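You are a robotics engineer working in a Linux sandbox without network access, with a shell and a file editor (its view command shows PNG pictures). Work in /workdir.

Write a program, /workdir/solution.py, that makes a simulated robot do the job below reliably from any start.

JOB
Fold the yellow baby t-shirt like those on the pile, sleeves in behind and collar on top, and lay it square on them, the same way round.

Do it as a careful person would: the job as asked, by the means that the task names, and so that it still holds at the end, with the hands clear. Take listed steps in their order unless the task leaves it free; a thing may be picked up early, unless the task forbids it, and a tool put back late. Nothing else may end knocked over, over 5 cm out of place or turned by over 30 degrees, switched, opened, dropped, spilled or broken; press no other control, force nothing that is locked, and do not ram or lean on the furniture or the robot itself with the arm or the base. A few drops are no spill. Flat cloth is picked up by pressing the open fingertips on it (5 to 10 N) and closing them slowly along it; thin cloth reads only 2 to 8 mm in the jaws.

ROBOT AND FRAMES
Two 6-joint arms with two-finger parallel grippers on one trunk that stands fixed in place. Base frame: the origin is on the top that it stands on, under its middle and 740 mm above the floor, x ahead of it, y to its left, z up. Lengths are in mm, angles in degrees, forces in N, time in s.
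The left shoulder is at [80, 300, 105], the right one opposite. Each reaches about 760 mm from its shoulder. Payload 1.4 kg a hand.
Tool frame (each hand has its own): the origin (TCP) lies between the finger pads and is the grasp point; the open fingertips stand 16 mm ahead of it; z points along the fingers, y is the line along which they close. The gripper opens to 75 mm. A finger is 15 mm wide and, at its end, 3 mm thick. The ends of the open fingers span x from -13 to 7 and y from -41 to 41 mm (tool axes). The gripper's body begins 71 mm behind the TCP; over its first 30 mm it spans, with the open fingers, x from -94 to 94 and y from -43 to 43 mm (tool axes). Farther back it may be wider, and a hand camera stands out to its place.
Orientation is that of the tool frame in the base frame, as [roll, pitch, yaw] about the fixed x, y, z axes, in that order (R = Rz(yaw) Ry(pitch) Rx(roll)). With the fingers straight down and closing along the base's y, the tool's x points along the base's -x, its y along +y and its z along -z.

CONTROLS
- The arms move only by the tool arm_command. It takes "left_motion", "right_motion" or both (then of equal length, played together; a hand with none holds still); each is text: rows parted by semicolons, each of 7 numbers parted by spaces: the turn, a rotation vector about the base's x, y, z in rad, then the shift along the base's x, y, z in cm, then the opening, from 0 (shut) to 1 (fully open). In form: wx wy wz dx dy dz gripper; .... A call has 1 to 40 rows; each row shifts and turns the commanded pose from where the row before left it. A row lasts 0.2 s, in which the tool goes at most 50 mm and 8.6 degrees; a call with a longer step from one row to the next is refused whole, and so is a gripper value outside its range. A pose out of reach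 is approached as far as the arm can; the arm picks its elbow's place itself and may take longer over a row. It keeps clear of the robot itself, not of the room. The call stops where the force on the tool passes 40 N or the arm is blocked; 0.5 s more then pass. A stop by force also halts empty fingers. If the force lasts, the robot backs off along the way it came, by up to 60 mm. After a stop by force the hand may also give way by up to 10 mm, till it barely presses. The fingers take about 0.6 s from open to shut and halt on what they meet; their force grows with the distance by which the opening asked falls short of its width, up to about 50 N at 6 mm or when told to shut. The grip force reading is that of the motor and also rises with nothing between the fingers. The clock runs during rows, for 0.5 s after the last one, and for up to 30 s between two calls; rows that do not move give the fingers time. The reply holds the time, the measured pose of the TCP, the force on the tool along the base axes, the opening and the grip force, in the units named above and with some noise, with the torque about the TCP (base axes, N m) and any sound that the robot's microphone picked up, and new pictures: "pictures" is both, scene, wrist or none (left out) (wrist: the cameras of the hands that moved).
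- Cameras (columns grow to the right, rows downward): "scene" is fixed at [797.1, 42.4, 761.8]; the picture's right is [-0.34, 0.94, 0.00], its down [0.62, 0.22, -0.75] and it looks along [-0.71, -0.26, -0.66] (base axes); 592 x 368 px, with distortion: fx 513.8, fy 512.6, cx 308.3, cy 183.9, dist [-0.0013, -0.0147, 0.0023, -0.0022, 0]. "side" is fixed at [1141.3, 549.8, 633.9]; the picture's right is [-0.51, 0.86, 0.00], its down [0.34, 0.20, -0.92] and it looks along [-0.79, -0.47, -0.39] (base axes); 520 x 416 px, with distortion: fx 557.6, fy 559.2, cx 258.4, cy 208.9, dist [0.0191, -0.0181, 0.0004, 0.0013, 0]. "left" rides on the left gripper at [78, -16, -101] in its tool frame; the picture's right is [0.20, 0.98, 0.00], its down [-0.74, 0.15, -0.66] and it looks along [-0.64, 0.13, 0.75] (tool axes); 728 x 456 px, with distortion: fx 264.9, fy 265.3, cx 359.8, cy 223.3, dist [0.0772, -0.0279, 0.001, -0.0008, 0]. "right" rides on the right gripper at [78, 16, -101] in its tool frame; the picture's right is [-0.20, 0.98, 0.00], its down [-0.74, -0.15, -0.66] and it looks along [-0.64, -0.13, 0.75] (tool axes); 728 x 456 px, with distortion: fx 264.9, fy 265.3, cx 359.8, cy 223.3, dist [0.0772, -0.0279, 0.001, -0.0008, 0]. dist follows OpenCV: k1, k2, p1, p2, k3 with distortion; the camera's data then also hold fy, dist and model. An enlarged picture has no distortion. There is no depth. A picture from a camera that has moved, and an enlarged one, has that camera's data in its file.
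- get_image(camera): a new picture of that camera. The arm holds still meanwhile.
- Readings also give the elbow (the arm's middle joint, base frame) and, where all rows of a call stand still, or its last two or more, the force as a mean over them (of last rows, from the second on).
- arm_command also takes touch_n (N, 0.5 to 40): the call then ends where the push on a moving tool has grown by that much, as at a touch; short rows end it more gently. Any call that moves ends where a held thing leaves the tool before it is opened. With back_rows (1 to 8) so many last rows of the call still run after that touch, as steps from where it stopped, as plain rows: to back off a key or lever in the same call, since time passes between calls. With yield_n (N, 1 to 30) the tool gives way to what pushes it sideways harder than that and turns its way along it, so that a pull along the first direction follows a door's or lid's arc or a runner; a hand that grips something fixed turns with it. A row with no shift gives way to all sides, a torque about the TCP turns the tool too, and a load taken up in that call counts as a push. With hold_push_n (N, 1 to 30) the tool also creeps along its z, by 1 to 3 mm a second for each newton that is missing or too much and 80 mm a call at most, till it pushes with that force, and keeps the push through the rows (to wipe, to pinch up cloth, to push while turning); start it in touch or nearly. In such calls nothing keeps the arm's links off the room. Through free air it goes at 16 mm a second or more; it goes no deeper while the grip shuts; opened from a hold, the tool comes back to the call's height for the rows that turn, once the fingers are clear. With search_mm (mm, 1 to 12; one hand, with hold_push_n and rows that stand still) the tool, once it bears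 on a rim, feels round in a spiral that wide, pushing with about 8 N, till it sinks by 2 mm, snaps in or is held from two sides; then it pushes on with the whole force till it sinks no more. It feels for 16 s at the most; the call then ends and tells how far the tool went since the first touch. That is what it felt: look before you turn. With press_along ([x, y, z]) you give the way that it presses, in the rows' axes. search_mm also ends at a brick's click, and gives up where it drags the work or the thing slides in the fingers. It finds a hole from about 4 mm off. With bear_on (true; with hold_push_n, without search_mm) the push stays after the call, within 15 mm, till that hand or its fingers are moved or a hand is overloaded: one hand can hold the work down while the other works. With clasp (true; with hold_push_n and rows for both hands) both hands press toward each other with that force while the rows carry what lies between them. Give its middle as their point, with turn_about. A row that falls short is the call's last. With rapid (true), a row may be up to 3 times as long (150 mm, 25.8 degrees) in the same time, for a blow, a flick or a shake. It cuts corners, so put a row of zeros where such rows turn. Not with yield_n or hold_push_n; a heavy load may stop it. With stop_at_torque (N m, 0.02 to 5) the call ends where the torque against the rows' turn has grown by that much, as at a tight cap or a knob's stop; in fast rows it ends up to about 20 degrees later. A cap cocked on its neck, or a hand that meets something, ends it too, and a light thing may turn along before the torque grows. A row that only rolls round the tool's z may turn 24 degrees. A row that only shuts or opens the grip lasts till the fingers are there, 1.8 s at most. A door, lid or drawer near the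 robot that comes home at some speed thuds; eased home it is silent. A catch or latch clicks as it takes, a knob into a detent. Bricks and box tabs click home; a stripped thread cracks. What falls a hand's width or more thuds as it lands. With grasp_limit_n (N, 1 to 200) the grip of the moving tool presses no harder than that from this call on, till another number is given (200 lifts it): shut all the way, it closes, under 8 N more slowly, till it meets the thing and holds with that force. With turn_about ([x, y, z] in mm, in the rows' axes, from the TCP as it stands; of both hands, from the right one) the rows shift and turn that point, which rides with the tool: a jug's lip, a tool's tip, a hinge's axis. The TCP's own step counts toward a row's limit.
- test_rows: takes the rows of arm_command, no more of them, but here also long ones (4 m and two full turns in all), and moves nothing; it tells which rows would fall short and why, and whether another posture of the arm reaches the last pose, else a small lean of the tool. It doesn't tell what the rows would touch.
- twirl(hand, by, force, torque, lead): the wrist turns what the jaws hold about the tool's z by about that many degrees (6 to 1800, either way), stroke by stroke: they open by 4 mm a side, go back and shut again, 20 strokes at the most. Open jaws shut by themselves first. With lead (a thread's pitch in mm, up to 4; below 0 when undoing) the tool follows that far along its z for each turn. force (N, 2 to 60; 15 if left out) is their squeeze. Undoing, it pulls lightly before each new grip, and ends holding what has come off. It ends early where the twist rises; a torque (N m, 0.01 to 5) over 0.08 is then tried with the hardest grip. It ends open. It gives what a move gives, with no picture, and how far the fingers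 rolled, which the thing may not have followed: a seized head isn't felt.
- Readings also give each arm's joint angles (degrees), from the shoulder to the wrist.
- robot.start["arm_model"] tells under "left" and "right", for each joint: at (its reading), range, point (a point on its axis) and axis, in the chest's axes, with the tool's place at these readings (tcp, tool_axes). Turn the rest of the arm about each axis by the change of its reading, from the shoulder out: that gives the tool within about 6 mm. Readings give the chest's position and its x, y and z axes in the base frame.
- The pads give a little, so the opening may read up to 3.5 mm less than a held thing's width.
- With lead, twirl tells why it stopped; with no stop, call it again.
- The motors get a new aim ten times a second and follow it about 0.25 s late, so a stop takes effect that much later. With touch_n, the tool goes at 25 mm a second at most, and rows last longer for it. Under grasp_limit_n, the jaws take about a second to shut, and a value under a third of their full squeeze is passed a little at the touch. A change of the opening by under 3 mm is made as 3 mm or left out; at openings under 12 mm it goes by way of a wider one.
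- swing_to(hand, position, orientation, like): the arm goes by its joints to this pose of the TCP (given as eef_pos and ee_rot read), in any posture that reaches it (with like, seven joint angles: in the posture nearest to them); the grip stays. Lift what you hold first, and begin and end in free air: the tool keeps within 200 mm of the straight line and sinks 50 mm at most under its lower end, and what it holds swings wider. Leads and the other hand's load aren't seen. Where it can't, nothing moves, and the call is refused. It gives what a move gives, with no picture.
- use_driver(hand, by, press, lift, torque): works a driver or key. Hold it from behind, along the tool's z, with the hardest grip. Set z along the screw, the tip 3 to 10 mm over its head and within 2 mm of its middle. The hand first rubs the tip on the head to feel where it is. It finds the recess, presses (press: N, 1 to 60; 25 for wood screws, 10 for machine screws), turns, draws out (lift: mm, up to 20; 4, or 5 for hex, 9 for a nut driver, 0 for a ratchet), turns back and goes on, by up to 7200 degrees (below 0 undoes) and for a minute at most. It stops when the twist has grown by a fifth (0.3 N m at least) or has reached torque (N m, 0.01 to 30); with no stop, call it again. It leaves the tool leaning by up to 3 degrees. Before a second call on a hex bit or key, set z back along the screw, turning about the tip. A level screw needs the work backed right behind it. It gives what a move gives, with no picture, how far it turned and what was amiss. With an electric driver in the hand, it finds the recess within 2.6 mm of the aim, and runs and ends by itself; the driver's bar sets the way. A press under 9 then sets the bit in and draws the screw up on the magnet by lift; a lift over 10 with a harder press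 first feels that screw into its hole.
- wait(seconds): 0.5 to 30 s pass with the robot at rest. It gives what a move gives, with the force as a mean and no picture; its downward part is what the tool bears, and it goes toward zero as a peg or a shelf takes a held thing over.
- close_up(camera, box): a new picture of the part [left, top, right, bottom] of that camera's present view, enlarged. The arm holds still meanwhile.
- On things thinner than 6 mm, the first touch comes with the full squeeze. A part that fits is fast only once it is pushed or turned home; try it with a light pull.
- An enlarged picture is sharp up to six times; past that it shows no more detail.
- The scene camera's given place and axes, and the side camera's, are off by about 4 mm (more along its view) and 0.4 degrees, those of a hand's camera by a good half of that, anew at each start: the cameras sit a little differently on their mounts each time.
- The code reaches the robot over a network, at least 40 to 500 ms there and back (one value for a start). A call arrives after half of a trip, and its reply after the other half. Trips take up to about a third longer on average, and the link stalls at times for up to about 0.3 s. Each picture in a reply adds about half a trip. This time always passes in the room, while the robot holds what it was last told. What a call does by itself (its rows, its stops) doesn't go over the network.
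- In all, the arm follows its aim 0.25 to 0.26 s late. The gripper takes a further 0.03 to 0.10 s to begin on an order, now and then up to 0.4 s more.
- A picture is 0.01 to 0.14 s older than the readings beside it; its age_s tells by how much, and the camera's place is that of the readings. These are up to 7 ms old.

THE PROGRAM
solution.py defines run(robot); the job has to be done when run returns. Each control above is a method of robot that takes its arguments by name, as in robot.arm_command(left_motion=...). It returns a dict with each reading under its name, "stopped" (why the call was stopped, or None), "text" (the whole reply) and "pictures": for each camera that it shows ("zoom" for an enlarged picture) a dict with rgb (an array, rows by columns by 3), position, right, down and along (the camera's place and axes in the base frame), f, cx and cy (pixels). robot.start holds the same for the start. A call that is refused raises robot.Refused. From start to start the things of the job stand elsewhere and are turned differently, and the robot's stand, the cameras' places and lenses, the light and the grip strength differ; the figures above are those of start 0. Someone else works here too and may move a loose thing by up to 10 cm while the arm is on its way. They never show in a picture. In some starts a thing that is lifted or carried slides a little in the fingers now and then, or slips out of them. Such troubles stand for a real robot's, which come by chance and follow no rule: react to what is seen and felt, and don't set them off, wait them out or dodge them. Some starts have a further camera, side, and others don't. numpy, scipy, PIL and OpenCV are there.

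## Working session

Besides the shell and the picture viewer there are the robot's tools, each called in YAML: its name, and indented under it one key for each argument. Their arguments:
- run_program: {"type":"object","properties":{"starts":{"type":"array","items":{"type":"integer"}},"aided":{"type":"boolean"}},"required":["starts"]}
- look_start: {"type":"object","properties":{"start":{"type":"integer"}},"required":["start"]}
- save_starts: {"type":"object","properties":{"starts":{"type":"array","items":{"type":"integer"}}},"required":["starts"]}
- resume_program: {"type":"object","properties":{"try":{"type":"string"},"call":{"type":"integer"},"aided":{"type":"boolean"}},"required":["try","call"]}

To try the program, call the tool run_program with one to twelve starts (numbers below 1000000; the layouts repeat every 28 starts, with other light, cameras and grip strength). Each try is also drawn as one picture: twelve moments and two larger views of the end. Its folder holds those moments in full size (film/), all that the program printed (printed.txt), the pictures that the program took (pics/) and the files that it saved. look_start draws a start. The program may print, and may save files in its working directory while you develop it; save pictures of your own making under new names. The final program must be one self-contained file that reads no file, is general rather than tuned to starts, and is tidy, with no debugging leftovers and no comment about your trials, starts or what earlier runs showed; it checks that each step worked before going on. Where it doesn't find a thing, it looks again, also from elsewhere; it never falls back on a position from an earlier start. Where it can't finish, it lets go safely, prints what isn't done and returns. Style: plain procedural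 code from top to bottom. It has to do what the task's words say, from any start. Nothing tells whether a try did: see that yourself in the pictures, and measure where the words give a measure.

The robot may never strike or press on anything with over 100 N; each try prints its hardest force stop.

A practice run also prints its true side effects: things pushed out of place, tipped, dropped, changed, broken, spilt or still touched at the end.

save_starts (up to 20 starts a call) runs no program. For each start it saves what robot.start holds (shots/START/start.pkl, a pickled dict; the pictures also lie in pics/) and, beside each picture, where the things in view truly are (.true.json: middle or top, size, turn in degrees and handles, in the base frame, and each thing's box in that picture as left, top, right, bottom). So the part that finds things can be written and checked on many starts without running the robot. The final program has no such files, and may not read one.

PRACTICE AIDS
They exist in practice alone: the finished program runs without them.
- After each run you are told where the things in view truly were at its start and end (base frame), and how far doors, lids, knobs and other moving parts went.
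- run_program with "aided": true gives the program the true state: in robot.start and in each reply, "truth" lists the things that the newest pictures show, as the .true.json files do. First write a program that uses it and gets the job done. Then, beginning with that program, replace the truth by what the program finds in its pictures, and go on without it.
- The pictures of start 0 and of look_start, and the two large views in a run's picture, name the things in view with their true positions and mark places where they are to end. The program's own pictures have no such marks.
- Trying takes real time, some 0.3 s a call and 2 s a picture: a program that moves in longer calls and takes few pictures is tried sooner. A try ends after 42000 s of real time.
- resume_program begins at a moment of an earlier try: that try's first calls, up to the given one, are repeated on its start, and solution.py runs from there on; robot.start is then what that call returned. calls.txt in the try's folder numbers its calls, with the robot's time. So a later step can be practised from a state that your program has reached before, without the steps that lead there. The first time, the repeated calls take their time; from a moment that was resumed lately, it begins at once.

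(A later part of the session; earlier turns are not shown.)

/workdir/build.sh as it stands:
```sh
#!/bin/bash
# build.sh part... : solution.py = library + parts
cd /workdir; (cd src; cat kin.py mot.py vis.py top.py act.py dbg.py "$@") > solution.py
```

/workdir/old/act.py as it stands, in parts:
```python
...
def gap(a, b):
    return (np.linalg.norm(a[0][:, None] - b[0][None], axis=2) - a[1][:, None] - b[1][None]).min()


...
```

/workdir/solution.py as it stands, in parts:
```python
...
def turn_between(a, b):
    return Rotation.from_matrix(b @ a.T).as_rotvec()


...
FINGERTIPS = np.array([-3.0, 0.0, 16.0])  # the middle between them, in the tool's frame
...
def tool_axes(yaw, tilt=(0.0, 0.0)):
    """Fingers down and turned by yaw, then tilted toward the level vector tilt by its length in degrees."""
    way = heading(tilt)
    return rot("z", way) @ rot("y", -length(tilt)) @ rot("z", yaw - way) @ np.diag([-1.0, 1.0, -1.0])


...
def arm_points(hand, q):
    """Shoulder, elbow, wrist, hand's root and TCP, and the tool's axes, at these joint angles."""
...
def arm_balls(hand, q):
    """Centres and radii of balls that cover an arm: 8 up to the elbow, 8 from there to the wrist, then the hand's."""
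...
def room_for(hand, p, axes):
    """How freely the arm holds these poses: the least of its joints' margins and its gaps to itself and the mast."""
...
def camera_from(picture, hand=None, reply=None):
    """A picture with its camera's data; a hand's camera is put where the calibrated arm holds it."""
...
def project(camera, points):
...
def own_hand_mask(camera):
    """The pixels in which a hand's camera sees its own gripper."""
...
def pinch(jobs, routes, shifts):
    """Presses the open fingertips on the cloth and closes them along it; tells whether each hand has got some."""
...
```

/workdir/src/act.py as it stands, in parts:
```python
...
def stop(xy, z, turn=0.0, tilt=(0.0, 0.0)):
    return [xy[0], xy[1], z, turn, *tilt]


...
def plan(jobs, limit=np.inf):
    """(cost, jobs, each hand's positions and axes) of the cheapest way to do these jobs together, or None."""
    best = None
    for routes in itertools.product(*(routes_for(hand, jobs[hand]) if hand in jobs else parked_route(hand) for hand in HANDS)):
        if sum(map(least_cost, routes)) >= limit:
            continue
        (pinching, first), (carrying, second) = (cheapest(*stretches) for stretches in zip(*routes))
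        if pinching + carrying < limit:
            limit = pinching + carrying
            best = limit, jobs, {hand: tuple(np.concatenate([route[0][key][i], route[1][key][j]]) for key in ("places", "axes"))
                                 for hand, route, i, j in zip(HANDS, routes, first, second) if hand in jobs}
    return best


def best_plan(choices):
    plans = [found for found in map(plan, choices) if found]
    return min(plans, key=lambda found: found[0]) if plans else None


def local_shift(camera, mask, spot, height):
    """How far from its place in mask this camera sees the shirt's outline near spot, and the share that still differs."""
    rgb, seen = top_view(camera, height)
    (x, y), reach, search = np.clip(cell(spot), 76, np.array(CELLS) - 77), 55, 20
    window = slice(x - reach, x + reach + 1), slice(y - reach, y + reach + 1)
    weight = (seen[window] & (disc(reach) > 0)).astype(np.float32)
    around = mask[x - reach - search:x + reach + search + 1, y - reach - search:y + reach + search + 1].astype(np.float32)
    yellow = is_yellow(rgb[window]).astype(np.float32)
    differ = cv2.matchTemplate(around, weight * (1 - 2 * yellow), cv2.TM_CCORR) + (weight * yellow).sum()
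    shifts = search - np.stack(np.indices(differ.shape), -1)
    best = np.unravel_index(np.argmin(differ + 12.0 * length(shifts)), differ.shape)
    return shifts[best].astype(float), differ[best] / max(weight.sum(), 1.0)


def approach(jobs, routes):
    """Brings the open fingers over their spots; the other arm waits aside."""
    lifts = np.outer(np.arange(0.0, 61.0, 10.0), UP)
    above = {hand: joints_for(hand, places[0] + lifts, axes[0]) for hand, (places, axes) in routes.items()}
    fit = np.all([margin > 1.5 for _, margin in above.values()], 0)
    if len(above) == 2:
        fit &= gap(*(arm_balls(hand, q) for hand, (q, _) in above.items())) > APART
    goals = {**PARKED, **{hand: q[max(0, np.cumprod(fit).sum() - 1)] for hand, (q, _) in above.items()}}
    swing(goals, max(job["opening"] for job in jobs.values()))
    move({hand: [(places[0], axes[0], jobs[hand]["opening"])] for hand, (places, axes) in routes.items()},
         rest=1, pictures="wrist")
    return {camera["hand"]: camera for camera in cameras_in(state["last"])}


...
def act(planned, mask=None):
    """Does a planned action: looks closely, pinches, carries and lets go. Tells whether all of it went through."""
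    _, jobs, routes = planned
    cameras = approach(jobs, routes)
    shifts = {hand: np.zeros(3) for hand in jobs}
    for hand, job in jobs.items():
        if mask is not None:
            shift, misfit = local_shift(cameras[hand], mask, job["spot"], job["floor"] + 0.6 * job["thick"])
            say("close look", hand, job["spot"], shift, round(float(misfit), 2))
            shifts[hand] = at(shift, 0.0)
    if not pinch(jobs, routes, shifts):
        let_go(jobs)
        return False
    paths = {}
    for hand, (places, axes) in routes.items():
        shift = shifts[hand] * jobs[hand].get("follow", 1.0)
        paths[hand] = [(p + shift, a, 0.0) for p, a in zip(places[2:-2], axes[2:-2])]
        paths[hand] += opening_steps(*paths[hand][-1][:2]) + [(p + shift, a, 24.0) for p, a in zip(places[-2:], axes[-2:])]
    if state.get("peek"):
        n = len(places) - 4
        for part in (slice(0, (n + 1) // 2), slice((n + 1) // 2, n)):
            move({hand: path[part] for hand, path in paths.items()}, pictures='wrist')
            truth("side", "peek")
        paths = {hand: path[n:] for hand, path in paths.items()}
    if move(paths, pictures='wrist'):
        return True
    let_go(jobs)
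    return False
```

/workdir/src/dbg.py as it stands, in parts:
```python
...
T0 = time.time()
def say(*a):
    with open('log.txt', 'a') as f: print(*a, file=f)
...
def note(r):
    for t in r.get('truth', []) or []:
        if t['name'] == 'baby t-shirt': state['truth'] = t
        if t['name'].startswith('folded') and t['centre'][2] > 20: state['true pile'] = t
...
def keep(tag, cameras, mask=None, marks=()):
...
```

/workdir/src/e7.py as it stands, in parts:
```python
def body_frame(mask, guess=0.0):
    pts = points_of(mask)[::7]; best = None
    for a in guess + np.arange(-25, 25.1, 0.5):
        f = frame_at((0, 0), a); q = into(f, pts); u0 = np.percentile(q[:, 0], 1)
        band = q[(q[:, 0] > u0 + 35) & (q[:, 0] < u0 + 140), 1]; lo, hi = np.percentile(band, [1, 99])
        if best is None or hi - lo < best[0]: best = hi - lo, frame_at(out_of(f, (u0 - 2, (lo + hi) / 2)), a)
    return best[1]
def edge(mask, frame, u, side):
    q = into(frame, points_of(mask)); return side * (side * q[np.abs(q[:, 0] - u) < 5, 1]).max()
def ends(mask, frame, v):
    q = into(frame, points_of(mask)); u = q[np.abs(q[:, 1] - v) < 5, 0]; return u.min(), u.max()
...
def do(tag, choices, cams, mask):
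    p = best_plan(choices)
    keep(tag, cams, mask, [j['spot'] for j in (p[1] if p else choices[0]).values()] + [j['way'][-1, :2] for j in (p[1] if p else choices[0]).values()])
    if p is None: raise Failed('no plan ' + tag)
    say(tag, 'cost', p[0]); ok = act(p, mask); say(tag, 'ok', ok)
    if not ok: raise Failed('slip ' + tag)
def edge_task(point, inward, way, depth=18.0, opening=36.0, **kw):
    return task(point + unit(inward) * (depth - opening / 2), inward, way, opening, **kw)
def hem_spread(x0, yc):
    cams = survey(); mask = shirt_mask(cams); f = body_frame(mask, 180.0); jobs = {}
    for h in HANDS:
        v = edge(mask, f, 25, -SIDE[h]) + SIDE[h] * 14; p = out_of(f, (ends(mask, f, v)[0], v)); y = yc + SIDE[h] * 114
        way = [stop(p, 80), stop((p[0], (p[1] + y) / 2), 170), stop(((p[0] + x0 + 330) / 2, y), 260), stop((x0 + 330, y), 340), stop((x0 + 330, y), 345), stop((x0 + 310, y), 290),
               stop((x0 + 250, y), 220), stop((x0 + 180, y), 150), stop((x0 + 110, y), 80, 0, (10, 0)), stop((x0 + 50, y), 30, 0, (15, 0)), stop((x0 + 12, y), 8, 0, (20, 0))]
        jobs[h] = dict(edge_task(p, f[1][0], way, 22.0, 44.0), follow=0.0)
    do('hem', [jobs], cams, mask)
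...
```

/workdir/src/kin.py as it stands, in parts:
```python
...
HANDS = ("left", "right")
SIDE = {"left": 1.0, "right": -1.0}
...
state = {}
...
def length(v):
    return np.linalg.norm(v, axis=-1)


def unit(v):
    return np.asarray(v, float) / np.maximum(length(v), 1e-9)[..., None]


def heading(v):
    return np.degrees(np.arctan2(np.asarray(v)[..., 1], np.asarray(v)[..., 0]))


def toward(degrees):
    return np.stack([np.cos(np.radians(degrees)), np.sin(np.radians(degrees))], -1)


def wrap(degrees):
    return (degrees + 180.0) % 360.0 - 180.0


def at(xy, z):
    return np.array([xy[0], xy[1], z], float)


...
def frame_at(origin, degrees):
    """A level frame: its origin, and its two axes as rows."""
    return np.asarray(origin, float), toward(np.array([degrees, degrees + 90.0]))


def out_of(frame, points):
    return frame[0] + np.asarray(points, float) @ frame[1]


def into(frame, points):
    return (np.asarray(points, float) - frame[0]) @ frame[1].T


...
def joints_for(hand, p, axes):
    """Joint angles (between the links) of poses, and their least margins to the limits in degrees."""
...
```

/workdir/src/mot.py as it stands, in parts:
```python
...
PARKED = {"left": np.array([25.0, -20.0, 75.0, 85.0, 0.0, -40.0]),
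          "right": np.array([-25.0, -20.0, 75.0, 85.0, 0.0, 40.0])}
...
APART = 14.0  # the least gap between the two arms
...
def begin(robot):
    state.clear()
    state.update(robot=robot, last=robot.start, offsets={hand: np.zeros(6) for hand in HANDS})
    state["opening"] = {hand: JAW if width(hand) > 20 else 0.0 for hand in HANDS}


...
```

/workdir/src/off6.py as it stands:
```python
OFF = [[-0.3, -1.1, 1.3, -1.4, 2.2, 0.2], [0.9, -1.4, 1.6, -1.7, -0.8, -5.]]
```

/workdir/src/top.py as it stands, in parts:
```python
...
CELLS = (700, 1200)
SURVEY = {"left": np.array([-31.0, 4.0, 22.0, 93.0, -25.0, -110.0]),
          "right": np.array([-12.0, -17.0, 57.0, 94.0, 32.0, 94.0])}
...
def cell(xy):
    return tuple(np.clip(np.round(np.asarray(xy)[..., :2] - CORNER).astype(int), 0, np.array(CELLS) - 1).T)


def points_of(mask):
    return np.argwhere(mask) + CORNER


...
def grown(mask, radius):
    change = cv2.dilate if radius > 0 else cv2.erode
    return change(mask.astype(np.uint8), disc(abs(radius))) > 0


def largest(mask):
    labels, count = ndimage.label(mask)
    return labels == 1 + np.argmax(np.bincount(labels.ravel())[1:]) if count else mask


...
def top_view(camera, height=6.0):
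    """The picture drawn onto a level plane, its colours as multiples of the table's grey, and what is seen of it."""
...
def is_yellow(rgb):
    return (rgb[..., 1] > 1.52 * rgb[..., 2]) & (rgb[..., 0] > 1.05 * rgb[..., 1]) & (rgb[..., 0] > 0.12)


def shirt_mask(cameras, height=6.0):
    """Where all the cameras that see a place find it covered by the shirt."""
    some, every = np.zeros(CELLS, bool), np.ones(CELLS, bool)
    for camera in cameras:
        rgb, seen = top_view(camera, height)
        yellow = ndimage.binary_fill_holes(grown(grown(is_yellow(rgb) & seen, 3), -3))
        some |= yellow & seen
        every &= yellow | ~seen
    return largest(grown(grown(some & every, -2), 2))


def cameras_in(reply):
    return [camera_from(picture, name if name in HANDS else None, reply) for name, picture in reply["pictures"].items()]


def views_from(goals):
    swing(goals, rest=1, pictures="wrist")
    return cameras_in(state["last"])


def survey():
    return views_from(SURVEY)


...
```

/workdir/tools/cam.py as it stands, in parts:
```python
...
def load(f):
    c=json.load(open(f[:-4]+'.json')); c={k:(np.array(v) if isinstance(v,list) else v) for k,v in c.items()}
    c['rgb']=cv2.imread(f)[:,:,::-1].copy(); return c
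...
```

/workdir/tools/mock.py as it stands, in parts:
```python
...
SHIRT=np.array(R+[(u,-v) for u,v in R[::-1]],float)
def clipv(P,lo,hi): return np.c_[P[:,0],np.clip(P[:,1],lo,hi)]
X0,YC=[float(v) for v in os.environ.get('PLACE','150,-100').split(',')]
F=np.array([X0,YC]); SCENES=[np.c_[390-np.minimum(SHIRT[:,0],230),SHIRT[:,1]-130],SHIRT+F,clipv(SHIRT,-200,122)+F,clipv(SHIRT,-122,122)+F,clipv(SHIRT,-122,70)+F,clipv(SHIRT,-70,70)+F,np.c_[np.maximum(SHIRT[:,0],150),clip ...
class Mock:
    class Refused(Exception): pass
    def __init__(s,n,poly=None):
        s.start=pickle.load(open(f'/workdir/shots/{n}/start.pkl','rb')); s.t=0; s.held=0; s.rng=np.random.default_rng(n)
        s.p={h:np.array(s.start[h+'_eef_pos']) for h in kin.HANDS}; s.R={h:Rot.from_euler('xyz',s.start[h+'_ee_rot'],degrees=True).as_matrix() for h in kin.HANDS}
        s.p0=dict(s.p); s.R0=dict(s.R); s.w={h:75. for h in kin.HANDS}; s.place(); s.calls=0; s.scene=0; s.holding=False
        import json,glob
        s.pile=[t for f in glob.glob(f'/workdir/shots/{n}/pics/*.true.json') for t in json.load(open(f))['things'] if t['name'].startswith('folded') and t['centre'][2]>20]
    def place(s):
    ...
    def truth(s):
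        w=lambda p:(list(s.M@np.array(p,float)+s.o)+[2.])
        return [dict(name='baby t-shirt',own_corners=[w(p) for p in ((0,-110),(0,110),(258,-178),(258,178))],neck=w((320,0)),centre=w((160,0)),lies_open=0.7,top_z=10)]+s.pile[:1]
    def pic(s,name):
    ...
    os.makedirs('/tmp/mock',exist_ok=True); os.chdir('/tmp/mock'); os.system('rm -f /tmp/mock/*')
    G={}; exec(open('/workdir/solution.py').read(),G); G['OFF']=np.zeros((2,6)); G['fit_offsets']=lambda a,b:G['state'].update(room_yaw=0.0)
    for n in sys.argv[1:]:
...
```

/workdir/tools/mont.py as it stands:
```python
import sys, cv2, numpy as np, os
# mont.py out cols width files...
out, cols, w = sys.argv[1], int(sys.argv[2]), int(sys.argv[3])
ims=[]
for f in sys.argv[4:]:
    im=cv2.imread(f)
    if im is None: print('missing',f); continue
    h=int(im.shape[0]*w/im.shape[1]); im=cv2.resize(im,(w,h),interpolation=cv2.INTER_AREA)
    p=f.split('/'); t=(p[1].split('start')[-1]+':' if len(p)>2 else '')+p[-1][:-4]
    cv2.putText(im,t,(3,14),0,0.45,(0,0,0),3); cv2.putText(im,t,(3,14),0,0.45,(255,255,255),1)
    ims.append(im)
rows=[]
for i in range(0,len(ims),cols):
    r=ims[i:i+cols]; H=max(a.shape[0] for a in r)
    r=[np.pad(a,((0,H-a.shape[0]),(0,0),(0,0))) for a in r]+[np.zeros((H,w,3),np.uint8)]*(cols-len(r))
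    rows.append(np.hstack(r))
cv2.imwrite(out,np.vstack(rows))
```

```bash
cd /workdir; python3 - <<'EOF'
s=open('src/top.py').read()
old=s[s.index('def shirt_mask'):s.index('def cameras_in')]
new='''def cloth_in(camera, height):
    """The shirt's cells in a camera's top view, with its print, and the cells that the camera sees."""
    rgb, seen = top_view(camera, height)
    return ndimage.binary_fill_holes(grown(grown(is_yellow(rgb) & seen, 3), -3)) & seen, seen


def best_shift(mask, found, weight, toll):
    """The shift of mask that makes it most like found where weight is set, and the share that still differs."""
    search = 24
    (x0, y0), (x1, y1) = np.argwhere(weight).min(0), np.argwhere(weight).max(0) + 1
    around = np.pad(mask, search)[x0:x1 + 2 * search, y0:y1 + 2 * search].astype(np.float32)
    found, weight = found[x0:x1, y0:y1].astype(np.float32), weight[x0:x1, y0:y1].astype(np.float32)
    differ = cv2.matchTemplate(around, weight * (1 - 2 * found), cv2.TM_CCORR) + (weight * found).sum()
    shifts = search - np.stack(np.indices(differ.shape), -1)
    best = np.unravel_index(np.argmin(differ + toll * length(shifts)), differ.shape)
    return shifts[best].astype(float), differ[best] / weight.sum()


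def shirt_mask(cameras, height=8.0):
    """Where the shirt is in all of two cameras that see the place; the cameras are first brought to agree."""
    (first, first_seen), (second, second_seen) = (cloth_in(camera, height) for camera in cameras)
    shared = grown(first_seen, -12) & second_seen & grown(largest(second), 30)
    if shared.any():
        shift = best_shift(first, second, shared, 12.0)[0]
        say("registered", shift)
        for camera, share in zip(cameras, (0.6, -0.4)):
            camera["position"] = camera["position"] + at(share * shift, 0.0)
    some, every = np.zeros(CELLS, bool), np.ones(CELLS, bool)
    for camera in cameras:
        cloth, seen = cloth_in(camera, height)
        some |= cloth
        every &= cloth | ~seen
    return largest(grown(grown(some & every, -2), 2))


'''
s=s.replace(old,new); open('src/top.py','w').write(s)
s=open('src/act.py').read()
old=s[s.index('def local_shift'):s.index('def approach')]
new='''def near(spot, radius):
    mask = np.zeros(CELLS, np.uint8)
    return cv2.circle(mask, [int(i) for i in cell(spot)[::-1]], radius, 1, -1) > 0


def local_shift(camera, mask, spot, height):
    """How far from its place in mask this camera sees the shirt's outline near spot, and the share that still differs."""
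    cloth, seen = cloth_in(camera, height)
    window = seen & near(spot, 55)
    return best_shift(mask, cloth, window, 12.0) if window.any() else (np.zeros(2), 1.0)


'''
s=s.replace(old,new)
s=s.replace('''            truth("side", "peek")''','''            truth("side", "peek")''')
open('src/act.py','w').write(s)
s=open('src/e7.py').read()
head=s[:s.index('def hem_spread')]
open('src/e8.py','w').write(head+'''def hem_corners(mask):
    t = state['truth']; c = np.array(t['own_corners'])[:2, :2]; out = []
    for p in c:
        pts = points_of(mask & near(p, 45)); w = unit(pts.mean(0) - p); out.append((pts[np.argmin(pts @ w)], w))
    return out
def turn_hem():
    cams = survey(); mask = shirt_mask(cams); cs = sorted(hem_corners(mask), key=lambda c: -c[0][1]); choices = []
    mid = (cs[0][0] + cs[1][0]) / 2; a0 = heading(cs[0][0] - cs[1][0])
    for a1 in (0.0, 180.0):
        jobs = {}
        for h, (p, w) in zip(HANDS, cs):
            S = lambda c, t, z, tilt=(0, 0): stop(np.array(c) + SIDE[h] * 105 * toward(a0 + (a1 - a0) * t), z, (a1 - a0) * t, tilt)
            way = [stop(p + 20 * w, 80), S((mid + (290, -130)) / 2, 0.1, 200), S((290, -130), 0.35, 300), S((290, -130), 0.7, 310), S((290, -150), 1, 300), S((290, -130), 1, 180), S((290, -80), 1, 80), S((290, -30), 1, 25, (0, -10)), S((290, 0), 1, 8, (0, -15))]
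            jobs[h] = dict(edge_task(p, w, way, 28.0, 50.0, slack=45.0), follow=0.0)
        choices.append(jobs)
    do('turn', choices, cams, mask)
    return state['did']
def hem_spread(x0, yc, left_far):
    cams = survey(); mask = shirt_mask(cams); cs = sorted(hem_corners(mask), key=lambda c: -c[0][0] if left_far else c[0][0]); jobs = {}
    mid = (cs[0][0] + cs[1][0]) / 2; a0 = wrap(heading(cs[0][0] - cs[1][0]) - 90) + 90; a1 = 90.0
    for h, (p, w) in zip(HANDS, cs):
        S = lambda c, t, z, tilt=0: stop(np.array(c) + SIDE[h] * 106 * toward(a0 + (a1 - a0) * t), z, (a1 - a0) * t, (tilt, 0))
        way = [stop(p + 20 * w, 80), S((mid + (290, yc)) / 2, 0.05, 200), S((300, yc), 0.3, 320), S((330, yc), 0.7, 340), S((x0 + 250, yc), 1, 345), S((x0 + 330, yc), 1, 340), S((x0 + 330, yc), 1, 345), S((x0 + 310, yc), 1, 290),
               S((x0 + 250, yc), 1, 220), S((x0 + 180, yc), 1, 150), S((x0 + 110, yc), 1, 80, 10), S((x0 + 50, yc), 1, 30, 15), S((x0 + 15, yc), 1, 8, 20)]
        jobs[h] = dict(edge_task(p, w, way, 28.0, 50.0, slack=45.0), follow=0.0)
    do('hem', [jobs], cams, mask)
def side_fold(side, f, pull):
    cams = survey(); mask = shirt_mask(cams); f = f or body_frame(mask); q = into(f, points_of(mask)); w = side * f[1][1]
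    if side < 0:
        band = q[(q[:, 0] > 100) & (q[:, 0] < 170), 1]; f = (out_of(f, (np.percentile(q[:, 0], 1) - 2, np.percentile(band, 1) + 118)), f[1]); q = into(f, points_of(mask))
    up = q[q[:, 0] > 170]; tip = up[up[:, 1] * side > (up[:, 1] * side).max() - 22].mean(0)
    S = lambda u, a, z, t=0: stop(out_of(f, (u, side * (a + pull))), z, 0, w * t)
    hem = [S(24, 98 - pull / 2, 45 + pull / 4), S(24, 88, 45 + pull / 4), S(24, 70, 58), S(24, 45, 55, 10), S(24, 25, 40, 25), S(24, 32, 16, 35)]
    cuff = [S(tip[0], 135 - pull / 2, 45 + pull / 3), S(228, 146, 45 + pull / 3), S(230, 120, 85), S(230, 70, 90, 10), S(230, 15, 60, 25), S(230, -8, 22, 35)]
    parts = [edge_task(out_of(f, (u, edge(mask, f, u, side))), -w, way, 22.0, 44.0) for u, way in ((24.0, hem), (tip[0], cuff))]
    do('side', [dict(zip(HANDS, parts)), dict(zip(HANDS, parts[::-1]))], cams, mask)
    return (f[0] + w * pull, f[1])
def half_fold(f, slide):
    cams = survey(); mask = shirt_mask(cams); jobs = {}; q = into(f, points_of(mask)); top = q[:, 0].max()
    mids = [(edge(mask, f, u, 1) + edge(mask, f, u, -1)) / 2 for u in (25, top - 60)]
    for h in HANDS:
        v = mids[0] + SIDE[h] * 52; u = ends(mask, f, v)[0]; depth = 26.0; a = u + depth; b = top - slide - 44; r = (top - 44 - a) / 2; c = b - r
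        S = lambda x, z, t, tilt: stop(out_of(f, (x, v + (mids[1] - mids[0]) * t)), z, 0, -f[1][0] * tilt)
        way = [S(a + 5, 60, 0, 0), S(a + 0.25 * (c - a), 0.85 * r, 0.3, 0), S(c, 0.92 * r, 0.6, 5), S(c + 0.55 * r, 0.72 * r, 0.9, 15), S(c + 0.88 * r, 0.42 * r, 1, 25), S(b, 28, 1, 30)]
        jobs[h] = edge_task(out_of(f, (u, v)), f[1][0], way, depth, 50.0, thick=18.0)
    do('half', [jobs], cams, mask)
def transfer(f):
    cams = survey(); mask = shirt_mask(cams, 18.0); q = into(f, points_of(mask)); top = q[:, 0].max(); mid = (edge(mask, f, top - 55, 1) + edge(mask, f, top - 55, -1)) / 2
    t = state['true pile']; P = frame_at(t['centre'][:2], t['yaw'] - 90); T = wrap(t['yaw'] - 90 - heading(f[1][0])); jobs = {}
    for h in HANDS:
        v = SIDE[h] * 55; u = ends(mask, f, mid + v)[1]
        A = lambda a, z: stop(out_of(f, (u - a, mid + v)), z); B = lambda a, z, t=0: stop(out_of(P, (a, v)), z, T, P[1][0] * t)
        way = [A(40, 60), A(80, 140), A(130, 215), B(100, 215), B(100, 190), B(45, 140), B(-10, 95, 10), B(-50, 58, 20)]
        jobs[h] = edge_task(out_of(f, (u, mid + v)), -f[1][0], way, 32.0, 56.0, thick=25.0)
    do('transfer', [jobs], cams, mask)
def run(robot):
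    begin(robot); note(robot.start)
    state['offsets'] = {'left': np.array(OFF[0]), 'right': np.array(OFF[1])}
    try:
        jobs = turn_hem(); hem_spread(150.0, -105.0, jobs['left']['way'][-1, 0] < 290)
        f = side_fold(1, None, 80.0); f = side_fold(-1, f, 0.0); state['peek'] = True; half_fold(f, 60.0); transfer(f)
    except Failed as e: print(e)
    cams = views_from({'left': np.array([27., -32, 73, 94, -24, -109]), 'right': SURVEY['right']}); keep('end', cams, shirt_mask(cams)); truth('side')
    print('real', int(time.time() - T0))
''')
s=open('src/e8.py').read().replace("    say(tag, 'cost'","    state['did'] = p[1]; say(tag, 'cost'"); open('src/e8.py','w').write(s)
s=open('tools/mock.py').read()
a=s.index('F=np.array([X0,YC])'); b=s.index('class Mock')
s=s[:a]+'''F=np.array([X0,YC]); D=np.array([0,80])
SCENES=[np.c_[390-np.minimum(SHIRT[:,0],230),SHIRT[:,1]-130],np.c_[290+SHIRT[:,1],15-np.minimum(SHIRT[:,0],200)],SHIRT+F,clipv(SHIRT,-200,75)+F+D,clipv(SHIRT,-73,73)+F+D,np.c_[np.maximum(SHIRT[:,0],155)-60,clipv(SHIRT,-77,77)[:,1]]+F+D]
'''+s[b:]
s=s.replace("own_corners=[w(p) for p in ((0,-110),(0,110),(258,-178),(258,178))]","own_corners=[[*SCENES[min(s.scene,len(SCENES)-1)][i],2.] for i in (0,-1,3,-4)]")
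open('tools/mock.py','w').write(s)
EOF
./build.sh off6.py e8.py; python3 tools/mock.py 6; grep cost /tmp/mock/log.txt
```

```text
WARN call 39 arms (2, 3, array([372.,  55.,  49.]), array([369., -76.,  49.]))
real 4
mock 6 t 117 held 51 calls 42
turn cost 14.288456181044365
hem cost 32.0114590715082
side cost 13.223768871309527
side cost 37.6875
half cost 44.57403114410425
transfer cost 43.94461888932779
```

```bash
cd /workdir; python3 - <<'EOF'
s=open('src/act.py').read()
old=s[s.index('        if pinching + carrying < limit:'):s.index('def best_plan')]
new='''        if pinching + carrying >= limit:
            continue
        chosen = {hand: tuple(np.concatenate([route[0][key][i], route[1][key][j]]) for key in ("places", "axes"))
                  for hand, route, i, j in zip(HANDS, routes, first, second)}
        between = [np.linspace(*joints_for(hand, *chosen[hand])[0][1:3], 5) if hand in jobs else PARKED[hand] for hand in HANDS]
        if gap(*map(arm_balls, HANDS, between)).min() > APART - 3.0:
            limit = pinching + carrying
            best = limit, jobs, {hand: chosen[hand] for hand in jobs}
    return best


'''
s=s.replace(old,new); open('src/act.py','w').write(s)
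EOF
./build.sh off6.py e8.py; python3 tools/mock.py 6; grep "cost\|close\|regis" /tmp/mock/log.txt
```

```text
real 4
mock 6 t 115 held 51 calls 42
registered [-1.  1.]
turn cost 14.288456181044365
close look left [385.9 -10.2] [-1.  1.] 0.0
close look right [ 385.9 -248.9] [ 0. -1.] 0.0
registered [-1.  0.]
hem cost 32.0114590715082
close look left [171.1  11.9] [0. 0.] 0.0
close look right [407.9  10.9] [1. 0.] 0.01
registered [-2.  1.]
side cost 13.223768871309527
close look left [389.4  86. ] [-1.  0.] 0.0
close look right [176.  22.] [1. 0.] 0.01
registered [-2.  0.]
side cost 37.6875
close look left [ 175. -142.] [0. 1.] 0.01
close look right [ 387.2 -205. ] [ 0. -1.] 0.01
registered [-2.  0.]
half cost 44.57403114410425
close look left [150.   31.5] [-2.  8.] 0.01
close look right [151.  -72.5] [ 1. -4.] 0.0
registered [ 0. -5.]
transfer cost 45.695450329394035
close look left [398.  33.] [ 4. -1.] 0.01
close look right [399. -77.] [3. 6.] 0.01
registered [-1. -2.]
```

resume_program:
  try: "008_start6"
  call: 37
  aided: true

```text
start 6: the program ran to its end; ended at 122 s after 14 calls; force stops 0; side effects: none; picture: runs/014_start6/film.png
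truly, at the start (base frame, mm): baby t-shirt middle [324.0, -192.0, 28.0], its own corners (two of the hem, then the upper outer ends) [[347.0, -171.0, 1.0], [314.0, -150.0, 1.0], [268.0, -218.0, 1.0], [384.0, -113.0, 24.0]], the middle of its top edge [387.0, -243.0, 8.0], 25% lying open; folded baby t-shirt middle [275.0, 166.0, 30.0], turned 95.0 degrees; folded baby t-shirt middle [279.0, 164.0, 10.0], turned 92.0 degrees
truly, at the end (base frame, mm): baby t-shirt middle [271.0, -82.0, 10.0], its own corners (two of the hem, then the upper outer ends) [[403.0, 5.0, 22.0], [188.0, 24.0, 11.0], [98.0, -123.0, 3.0], [421.0, -140.0, 2.0]], the middle of its top edge [229.0, -124.0, 2.0], 51% lying open; folded baby t-shirt middle [275.0, 166.0, 30.0], turned 95.0 degrees; folded baby t-shirt middle [279.0, 164.0, 10.0], turned 92.0 degrees
slip hem
real 699
```

```bash
cd /workdir; R=runs/014_start6; ls $R/pics | grep png | tr '\n' ' '; grep -v rapid $R/log.txt | cut -c1-250; python3 tools/mont.py view/a.png 4 480 $R/top0*.png $(ls $R/pics/*.png | tail -7)
```

```text
049_left.png 049_right.png 051_left.png 051_right.png 054_left.png 054_right.png 056_left.png 056_right.png 058_left.png 058_right.png 060_left.png 060_right.png 063_left.png 063_right.png 065_left.png 065_right.png 068_left.png 068_right.png 069_side.png registered [15. -2.]
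KEPT 1 turn area 58916 {'top_z': 32.0, 'own_corners': [[384, -15, 10], [374, -267, 12], [208, -335, 15], [196, 47, 1]], 'lies_open': 0.65, 'neck': [252, -151, 6]}
turn cost 16.558160084667445
  t89.4 real539 n2 l [383 -18  52] F[ 6 -5  2] w50.4 | r [ 380 -261   55] F[0 1 2] w50.2   
close look left [385.2 -22.4] [7. 0.] 0.01
close look right [ 377.2 -259.6] [-3. -4.] 0.01
  t90.8 real542 n2 l [390 -18  12] F[ 1 -1  2] w50.4 | r [ 369 -268    6] F[0 0 0] w50.2   
  t93.6 real568 n8 l [383 -36   5] F[-1  4  8] w2.2 | r [ 362 -255    2] F[4 0 8] w2.2 {'hold_push_n': 7.0}  
  t101.1 real632 n33 l [401  11  57] F[ 1 -1 -1] w24.3 | r [188  30  62] F[ 0  0 -2] w24.3   
turn ok True
registered [15. -3.]
KEPT 2 hem area 46949 {'top_z': 36.0, 'own_corners': [[401, 10, 26], [185, 36, 21], [98, -122, 3], [421, -140, 2]], 'lies_open': 0.51, 'neck': [229, -124, 2]}
hem cost 23.12545530710507
  t112.0 real651 n2 l [187  38  56] F[0 0 1] w50.2 | r [404  18  62] F[0 0 1] w49.8   
close look left [187.7  39.1] [4. 5.] 0.02
close look right [402.2  18.8] [-13.  23.] 0.06
  t113.4 real656 n2 l [190  47   7] F[0 0 1] w50.2 | r [387  38  13] F[ 2 -1  7] w49.6   
  t115.9 real677 n8 l [194  26   3] F[0 4 9] w2.9 | r [391  44  10] F[8 0 6] w0.0 {'hold_push_n': 7.0}  
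  t117.4 real690 n3 l [202  19  43] F[0 0 0] w39.8 | r [379  40  48] F[ 1  1 -1] w40.0   
hem ok False
registered [14.  1.]
KEPT 3 end area 41026 {'top_z': 36.0, 'own_corners': [[403, 5, 22], [188, 24, 11], [98, -123, 3], [421, -140, 2]], 'lies_open': 0.51, 'neck': [229, -124, 2]}
TRUTH  {'centre': [271, -82, 10], 'top_z': 36.0, 'own_corners': [[403, 5, 22], [188, 24, 11], [98, -123, 3], [421, -140, 2]], 'lies_open': 0.51, 'neck': [229, -124, 2]}
```

View /workdir/view/a.png

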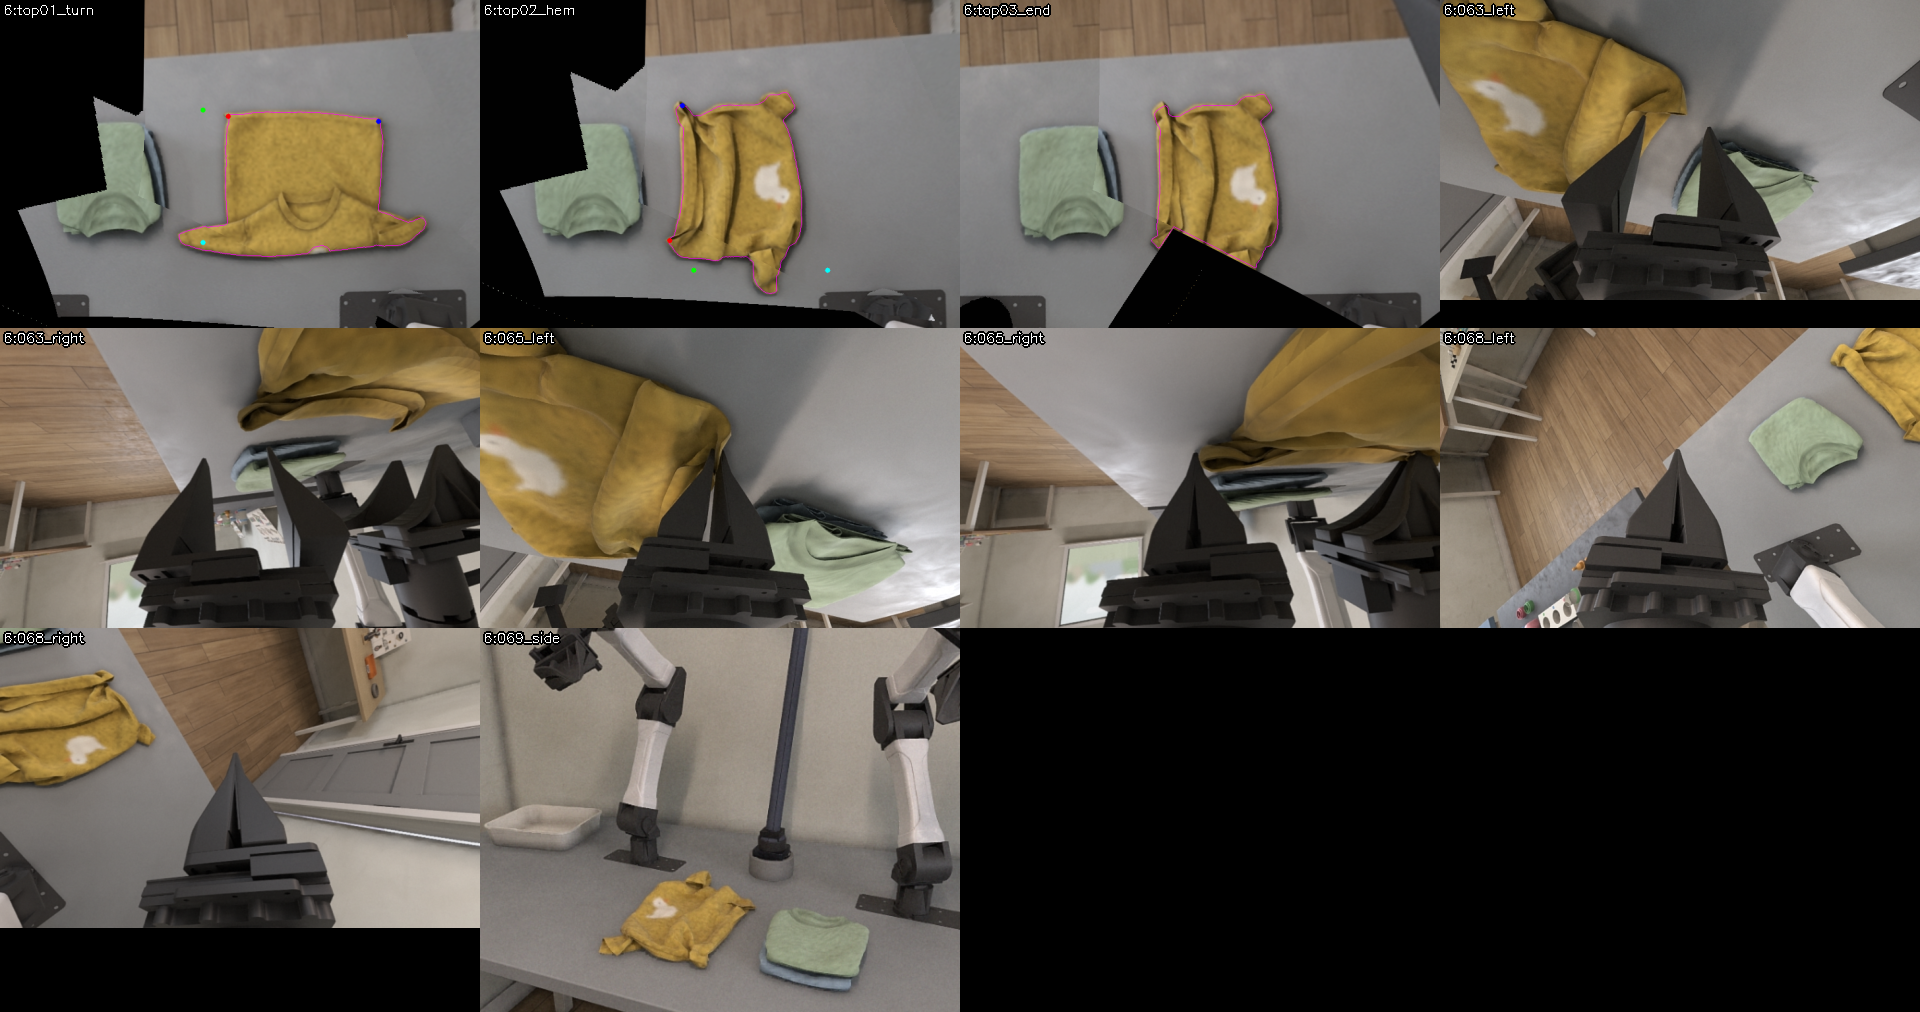

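```bash
cd /workdir
ls runs/007_start0; grep -n "pickle" -B12 -A3 runs/007_start0/solution.py | tail -50 | cut -c1-200
```

```text
calls.txt
data.pkl
film.png
log.txt
printed.txt
replies.txt
solution.py
175-            break
176-    return reply
177-
178-
179-def set_grip(hands, opening, **options):
180-    return move({hand: [(*state["aim"][hand], opening)] for hand in hands}, **options)
181-
182-
183-def picture(camera):
184-    return state["robot"].get_image(camera=camera)["pictures"][camera]
185-
186-
187:import time, pickle, json
188-np.set_printoptions(precision=1, suppress=True, linewidth=200)
189-T0 = time.time()
190-def say(*a):
--
214-    poses = [(330,280,170,0,8),(250,260,170,0,10),(250,200,180,35,12),(250,200,180,80,12),(300,150,170,40,10),(300,150,130,0,0),
215-             (380,150,170,20,18),(300,200,280,20,35),(300,200,280,70,35),(300,300,400,0,62),(330,330,250,-30,30),(230,380,170,-30,10),(230,380,170,-80,10),(330,380,130,-20,0),(420,300,130,0,3),(33
216-    for k,(x,y,z,yaw,lean) in enumerate(poses):
217-        paths = {}
218-        for h in HANDS:
219-            p = np.array([x, SIDE[h]*y, z], float)
220-            A = reachable_axes(h, p, -SIDE[h]*yaw, least_lean=lean)
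221-            paths[h] = [(p, A, 0.0)]
222-        r = move(paths, rest=2, pictures='both' if k%3==0 else 'wrist')
223-        pics = dict(r['pictures'])
224-        if k%3==0: pics['side'] = picture('side')
225-        data.append(({k:v for k,v in r.items() if k!='pictures'}, pics))
226:    pickle.dump(data, open('data.pkl','wb'))
227-    print('real', time.time()-T0)
```

```bash
cd /workdir; cat > /tmp/t3.py <<'EOF'
import numpy as np, pickle, cv2
G={}; exec(open('/workdir/solution.py').read(),G); globals().update(G)
def patch(c,cx,cy,w,h,z,k=2):
    xs=cx+(h/2-np.arange(h*k)/k); ys=cy+(w/2-np.arange(w*k)/k)
    g=np.stack([*np.meshgrid(xs,ys,indexing='ij'),np.full((h*k,w*k),z)],-1)
    return cv2.remap(c['rgb'],project(c,g).astype(np.float32),None,cv2.INTER_LINEAR)
state['offsets']={h:np.zeros(6) for h in HANDS}
ims=[]
for n in (0,9):
  D=pickle.load(open(f'runs/007_start{n}/data.pkl','rb'))
  for i,(r,pics) in enumerate(D):
    for name,p in pics.items():
        c=camera_from(p,name if name in HANDS else None,r)
        for s in (1,-1):
            uv=project(c,np.array([[90,s*215,5.]]))[0]; H,W=c['rgb'].shape[:2]
            if 0<uv[0]<W and 0<uv[1]<H and (name in HANDS or i==0):
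                im=patch(c,60,s*270,300,160,5.,1); im=np.clip(im*1.5,0,255).astype(np.uint8); cv2.putText(im,f'{n} {i} {name}',(2,12),0,0.45,(255,0,0)); cv2.circle(im,(150-s*30,80),2,(0,255,0),-1); ims.append(im)
for n in (0,1,2,3,4,5,7,8,9):
  D=pickle.load(open(f'runs/008_start{n}/top01_drag.pkl','rb'))
  for c in D['cameras']:
    im=patch(c,60,-270,300,160,5.,1); im=np.clip(im*1.5,0,255).astype(np.uint8); cv2.putText(im,f'S{n} {c["hand"]}',(2,12),0,0.45,(255,0,0)); cv2.circle(im,(180,80),2,(0,255,0),-1); ims.append(im)
print(len(ims)); ims=ims[-36:]
while len(ims)%6: ims.append(ims[0]*0)
cv2.imwrite('view/a.png',np.vstack([np.hstack(ims[i:i+6]) for i in range(0,len(ims),6)])[:,:,::-1])
EOF
python3 /tmp/t3.py
```

```text
31
```

View /workdir/view/a.png

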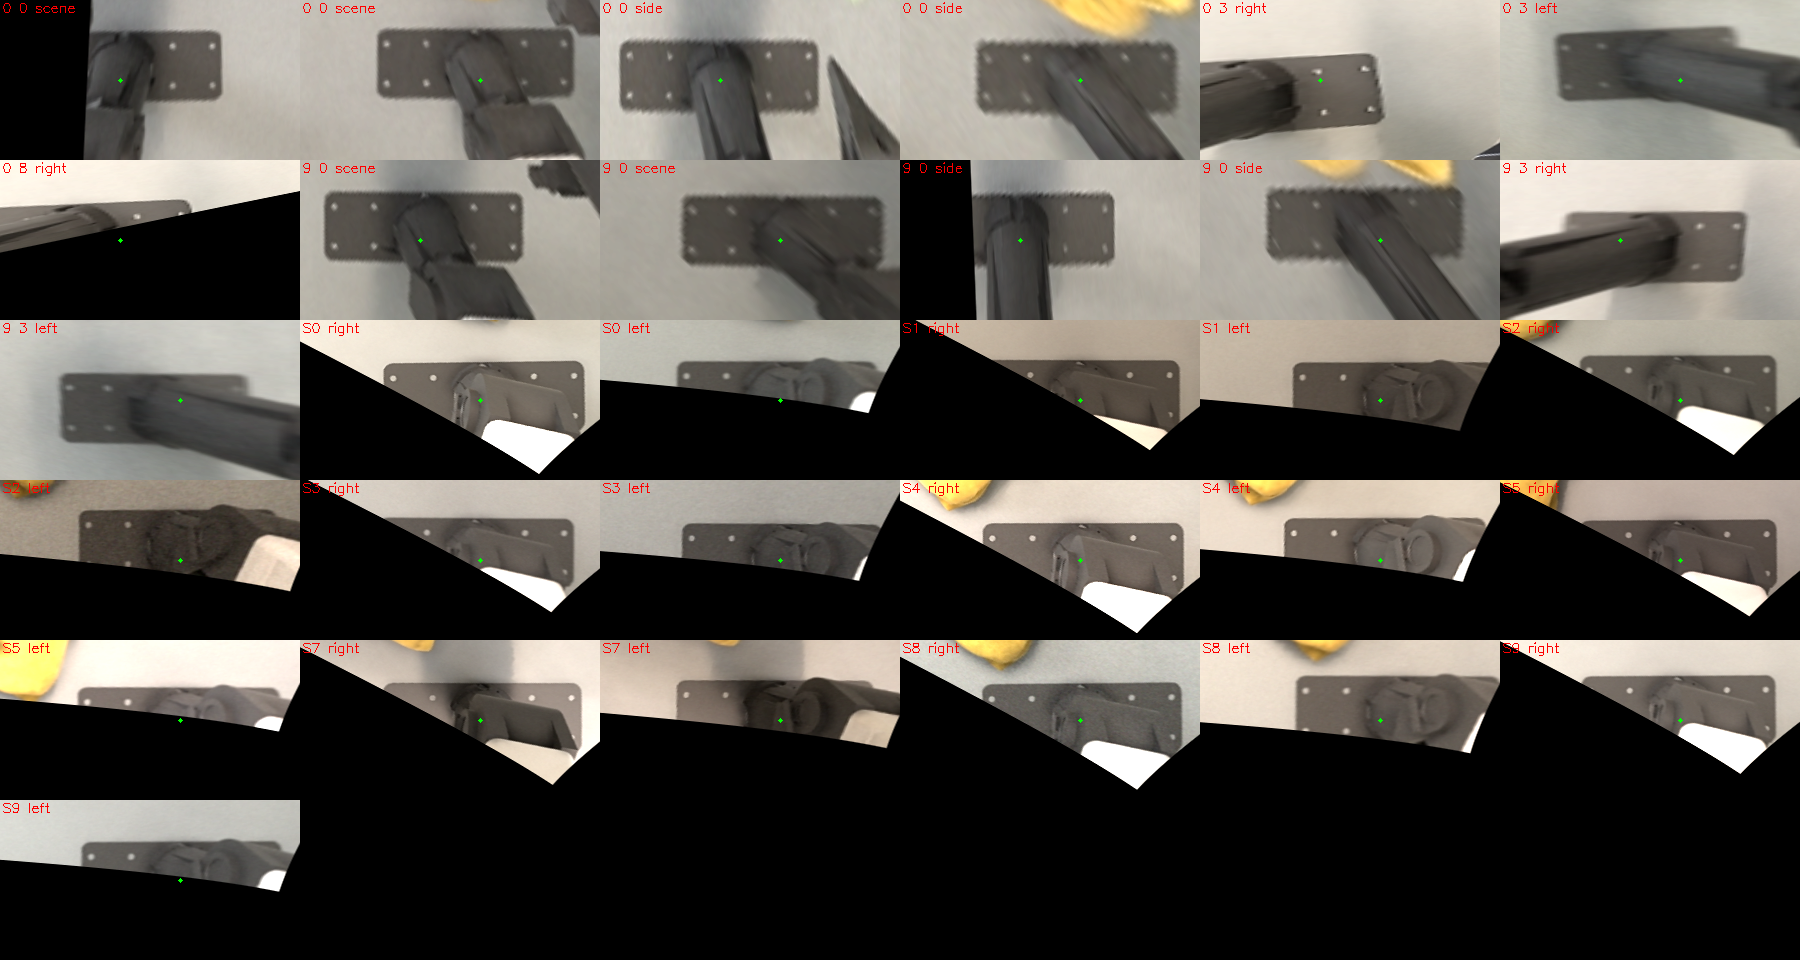

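```bash
cd /workdir; cat > /tmp/t4.py <<'EOF'
import numpy as np, pickle, cv2
G={}; exec(open('/workdir/solution.py').read(),G); globals().update(G)
state['offsets']={h:np.zeros(6) for h in HANDS}
S=pickle.load(open('shots/0/start.pkl','rb')); c0=camera_from(S['pictures']['left'],'left',S); p0,a0=c0['tool']; c0['opening']=0
hid=ndimage.binary_dilation(own_hand_mask(c0),iterations=15)
def cam(q):
    P,A=arm_points('left',q); T=A@a0.T; return dict(c0,position=P[-1]+T@(c0['position']-p0),axes=c0['axes']@T.T)
M=np.array([(60,y,4.) for y in (370,230,-230,-370)])
def vis(q):
    c=cam(q); out=[]; B,R=arm_balls('left',q); B2,_=arm_balls('right',PARKED['right']); B=np.r_[B[:14],B2[:14]]; R=np.r_[R[:14],R[:14]].clip(0,38)
    for m in M:
        pts=m+np.array([(a,b,0) for a in(-25,25) for b in(-15,15)]); uv=project(c,pts)
        ok=((uv>25)&(uv<[703,431])).all() and not hid[uv[:,1].astype(int),uv[:,0].astype(int)].any()
        w=unit(c['position']-m); t=((B-m)@w).clip(0,None); ok=ok and w[2]>0.4 and (length(B-m-t[:,None]*w)>R+12).all()
        out.append(ok)
    return np.array(out)
def info(q):
    v=vis(q); c=cam(q); J=np.array([(project(cam(q+d),M[v])-project(c,M[v])).ravel() for d in np.eye(6)]).T/1.2
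    O=np.array([turn_between(c['axes'].T,cam(q+d)['axes'].T) for d in np.eye(6)]).T/np.radians(0.6)
    return J.T@J+O.T@O,v
rng=np.random.default_rng(0); Q=rng.uniform([-70,-35,20,30,-50,-105],[25,45,130,92,50,105],(30000,6)).round()
P,A=arm_points('left',Q); tips=P[:,-1]+A@FINGERTIPS; B,R=arm_balls('left',Q)
ok=(room_for('left',P[:,-1],A)>6)&((B[:,8:,2]-R[8:]).min(1)>np.where(tips[:,1]>100,125,95))&((B[:,:,0]+R).max(1)<500)
Q=Q[ok][:5000]; I=[info(q) for q in Q]; keep_=[i for i in range(len(Q)) if I[i][1].any()]; print(len(Q),len(keep_))
W=np.array([joints_for('left',np.array([x,y,20.]),tool_axes(-60))[0] for x,y in((180,0),(390,0),(300,-100),(200,220),(350,230))])
JW=np.concatenate([np.array([arm_points('left',q+d)[0][-1]-arm_points('left',q)[0][-1] for d in np.eye(6)]).T for q in W])
def mirrored(q): return gap(arm_balls('left',q),arm_balls('right',q*[-1,1,1,1,-1,-1]))>40
for pool,n in (([i for i in keep_ if mirrored(Q[i])],7),([i for i in keep_ if not mirrored(Q[i]) and arm_points('left',Q[i])[0][-1,2]<170],4)):
  H=np.eye(6)/9; 
  for k in range(n):
    b=min(pool,key=lambda i:np.trace(JW@np.linalg.inv(H+I[i][0])@JW.T)); H=H+I[b][0]; pool=[i for i in pool if np.abs(Q[i]-Q[b]).max()>20]
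    print(Q[b].tolist(),I[b][1].astype(int),arm_points('left',Q[b])[0][-1],np.sqrt(np.trace(JW@np.linalg.inv(H)@JW.T)/5).round(1))
EOF
time python3 /tmp/t4.py
```

```text
5000 342
[-70.0, -24.0, 97.0, 90.0, 2.0, 95.0] [0 1 1 0] [183.  103.  192.5] 6.5
[-67.0, -20.0, 106.0, 89.0, -32.0, -71.0] [0 1 1 0] [ 19.1  82.3 176.4] 2.7
[-14.0, -35.0, 129.0, 88.0, -49.0, -36.0] [0 1 0 0] [103.2 142.3 140.8] 2.1
[-51.0, -26.0, 65.0, 66.0, -30.0, 89.0] [0 0 1 0] [208.6  42.1 475.6] 1.8
[20.0, -14.0, 105.0, 84.0, -31.0, -63.0] [1 0 0 0] [294.4 259.1 158.7] 1.6
[-38.0, -28.0, 110.0, 85.0, 18.0, 83.0] [0 1 0 0] [266.3 255.3 158.4] 1.5
[10.0, 13.0, 78.0, 91.0, -41.0, -76.0] [1 1 0 0] [394.9 216.1 185.9] 1.4
[-64.0, -17.0, 103.0, 84.0, -19.0, -57.0] [0 1 1 0] [ 72.7  72.8 154.6] 5.8
[-66.0, 27.0, 72.0, 34.0, -15.0, 71.0] [0 0 1 0] [ 283.2 -212.3  123.4] 2.4
[-62.0, -10.0, 116.0, 79.0, -47.0, -53.0] [0 1 1 0] [ 14.7  75.5 135.8] 1.7
[-66.0, 20.0, 70.0, 89.0, 18.0, 104.0] [0 1 0 0] [296.2  -7.1 133.7] 1.4
real	0m10.123s
user	0m9.725s
sys	0m0.600s
```

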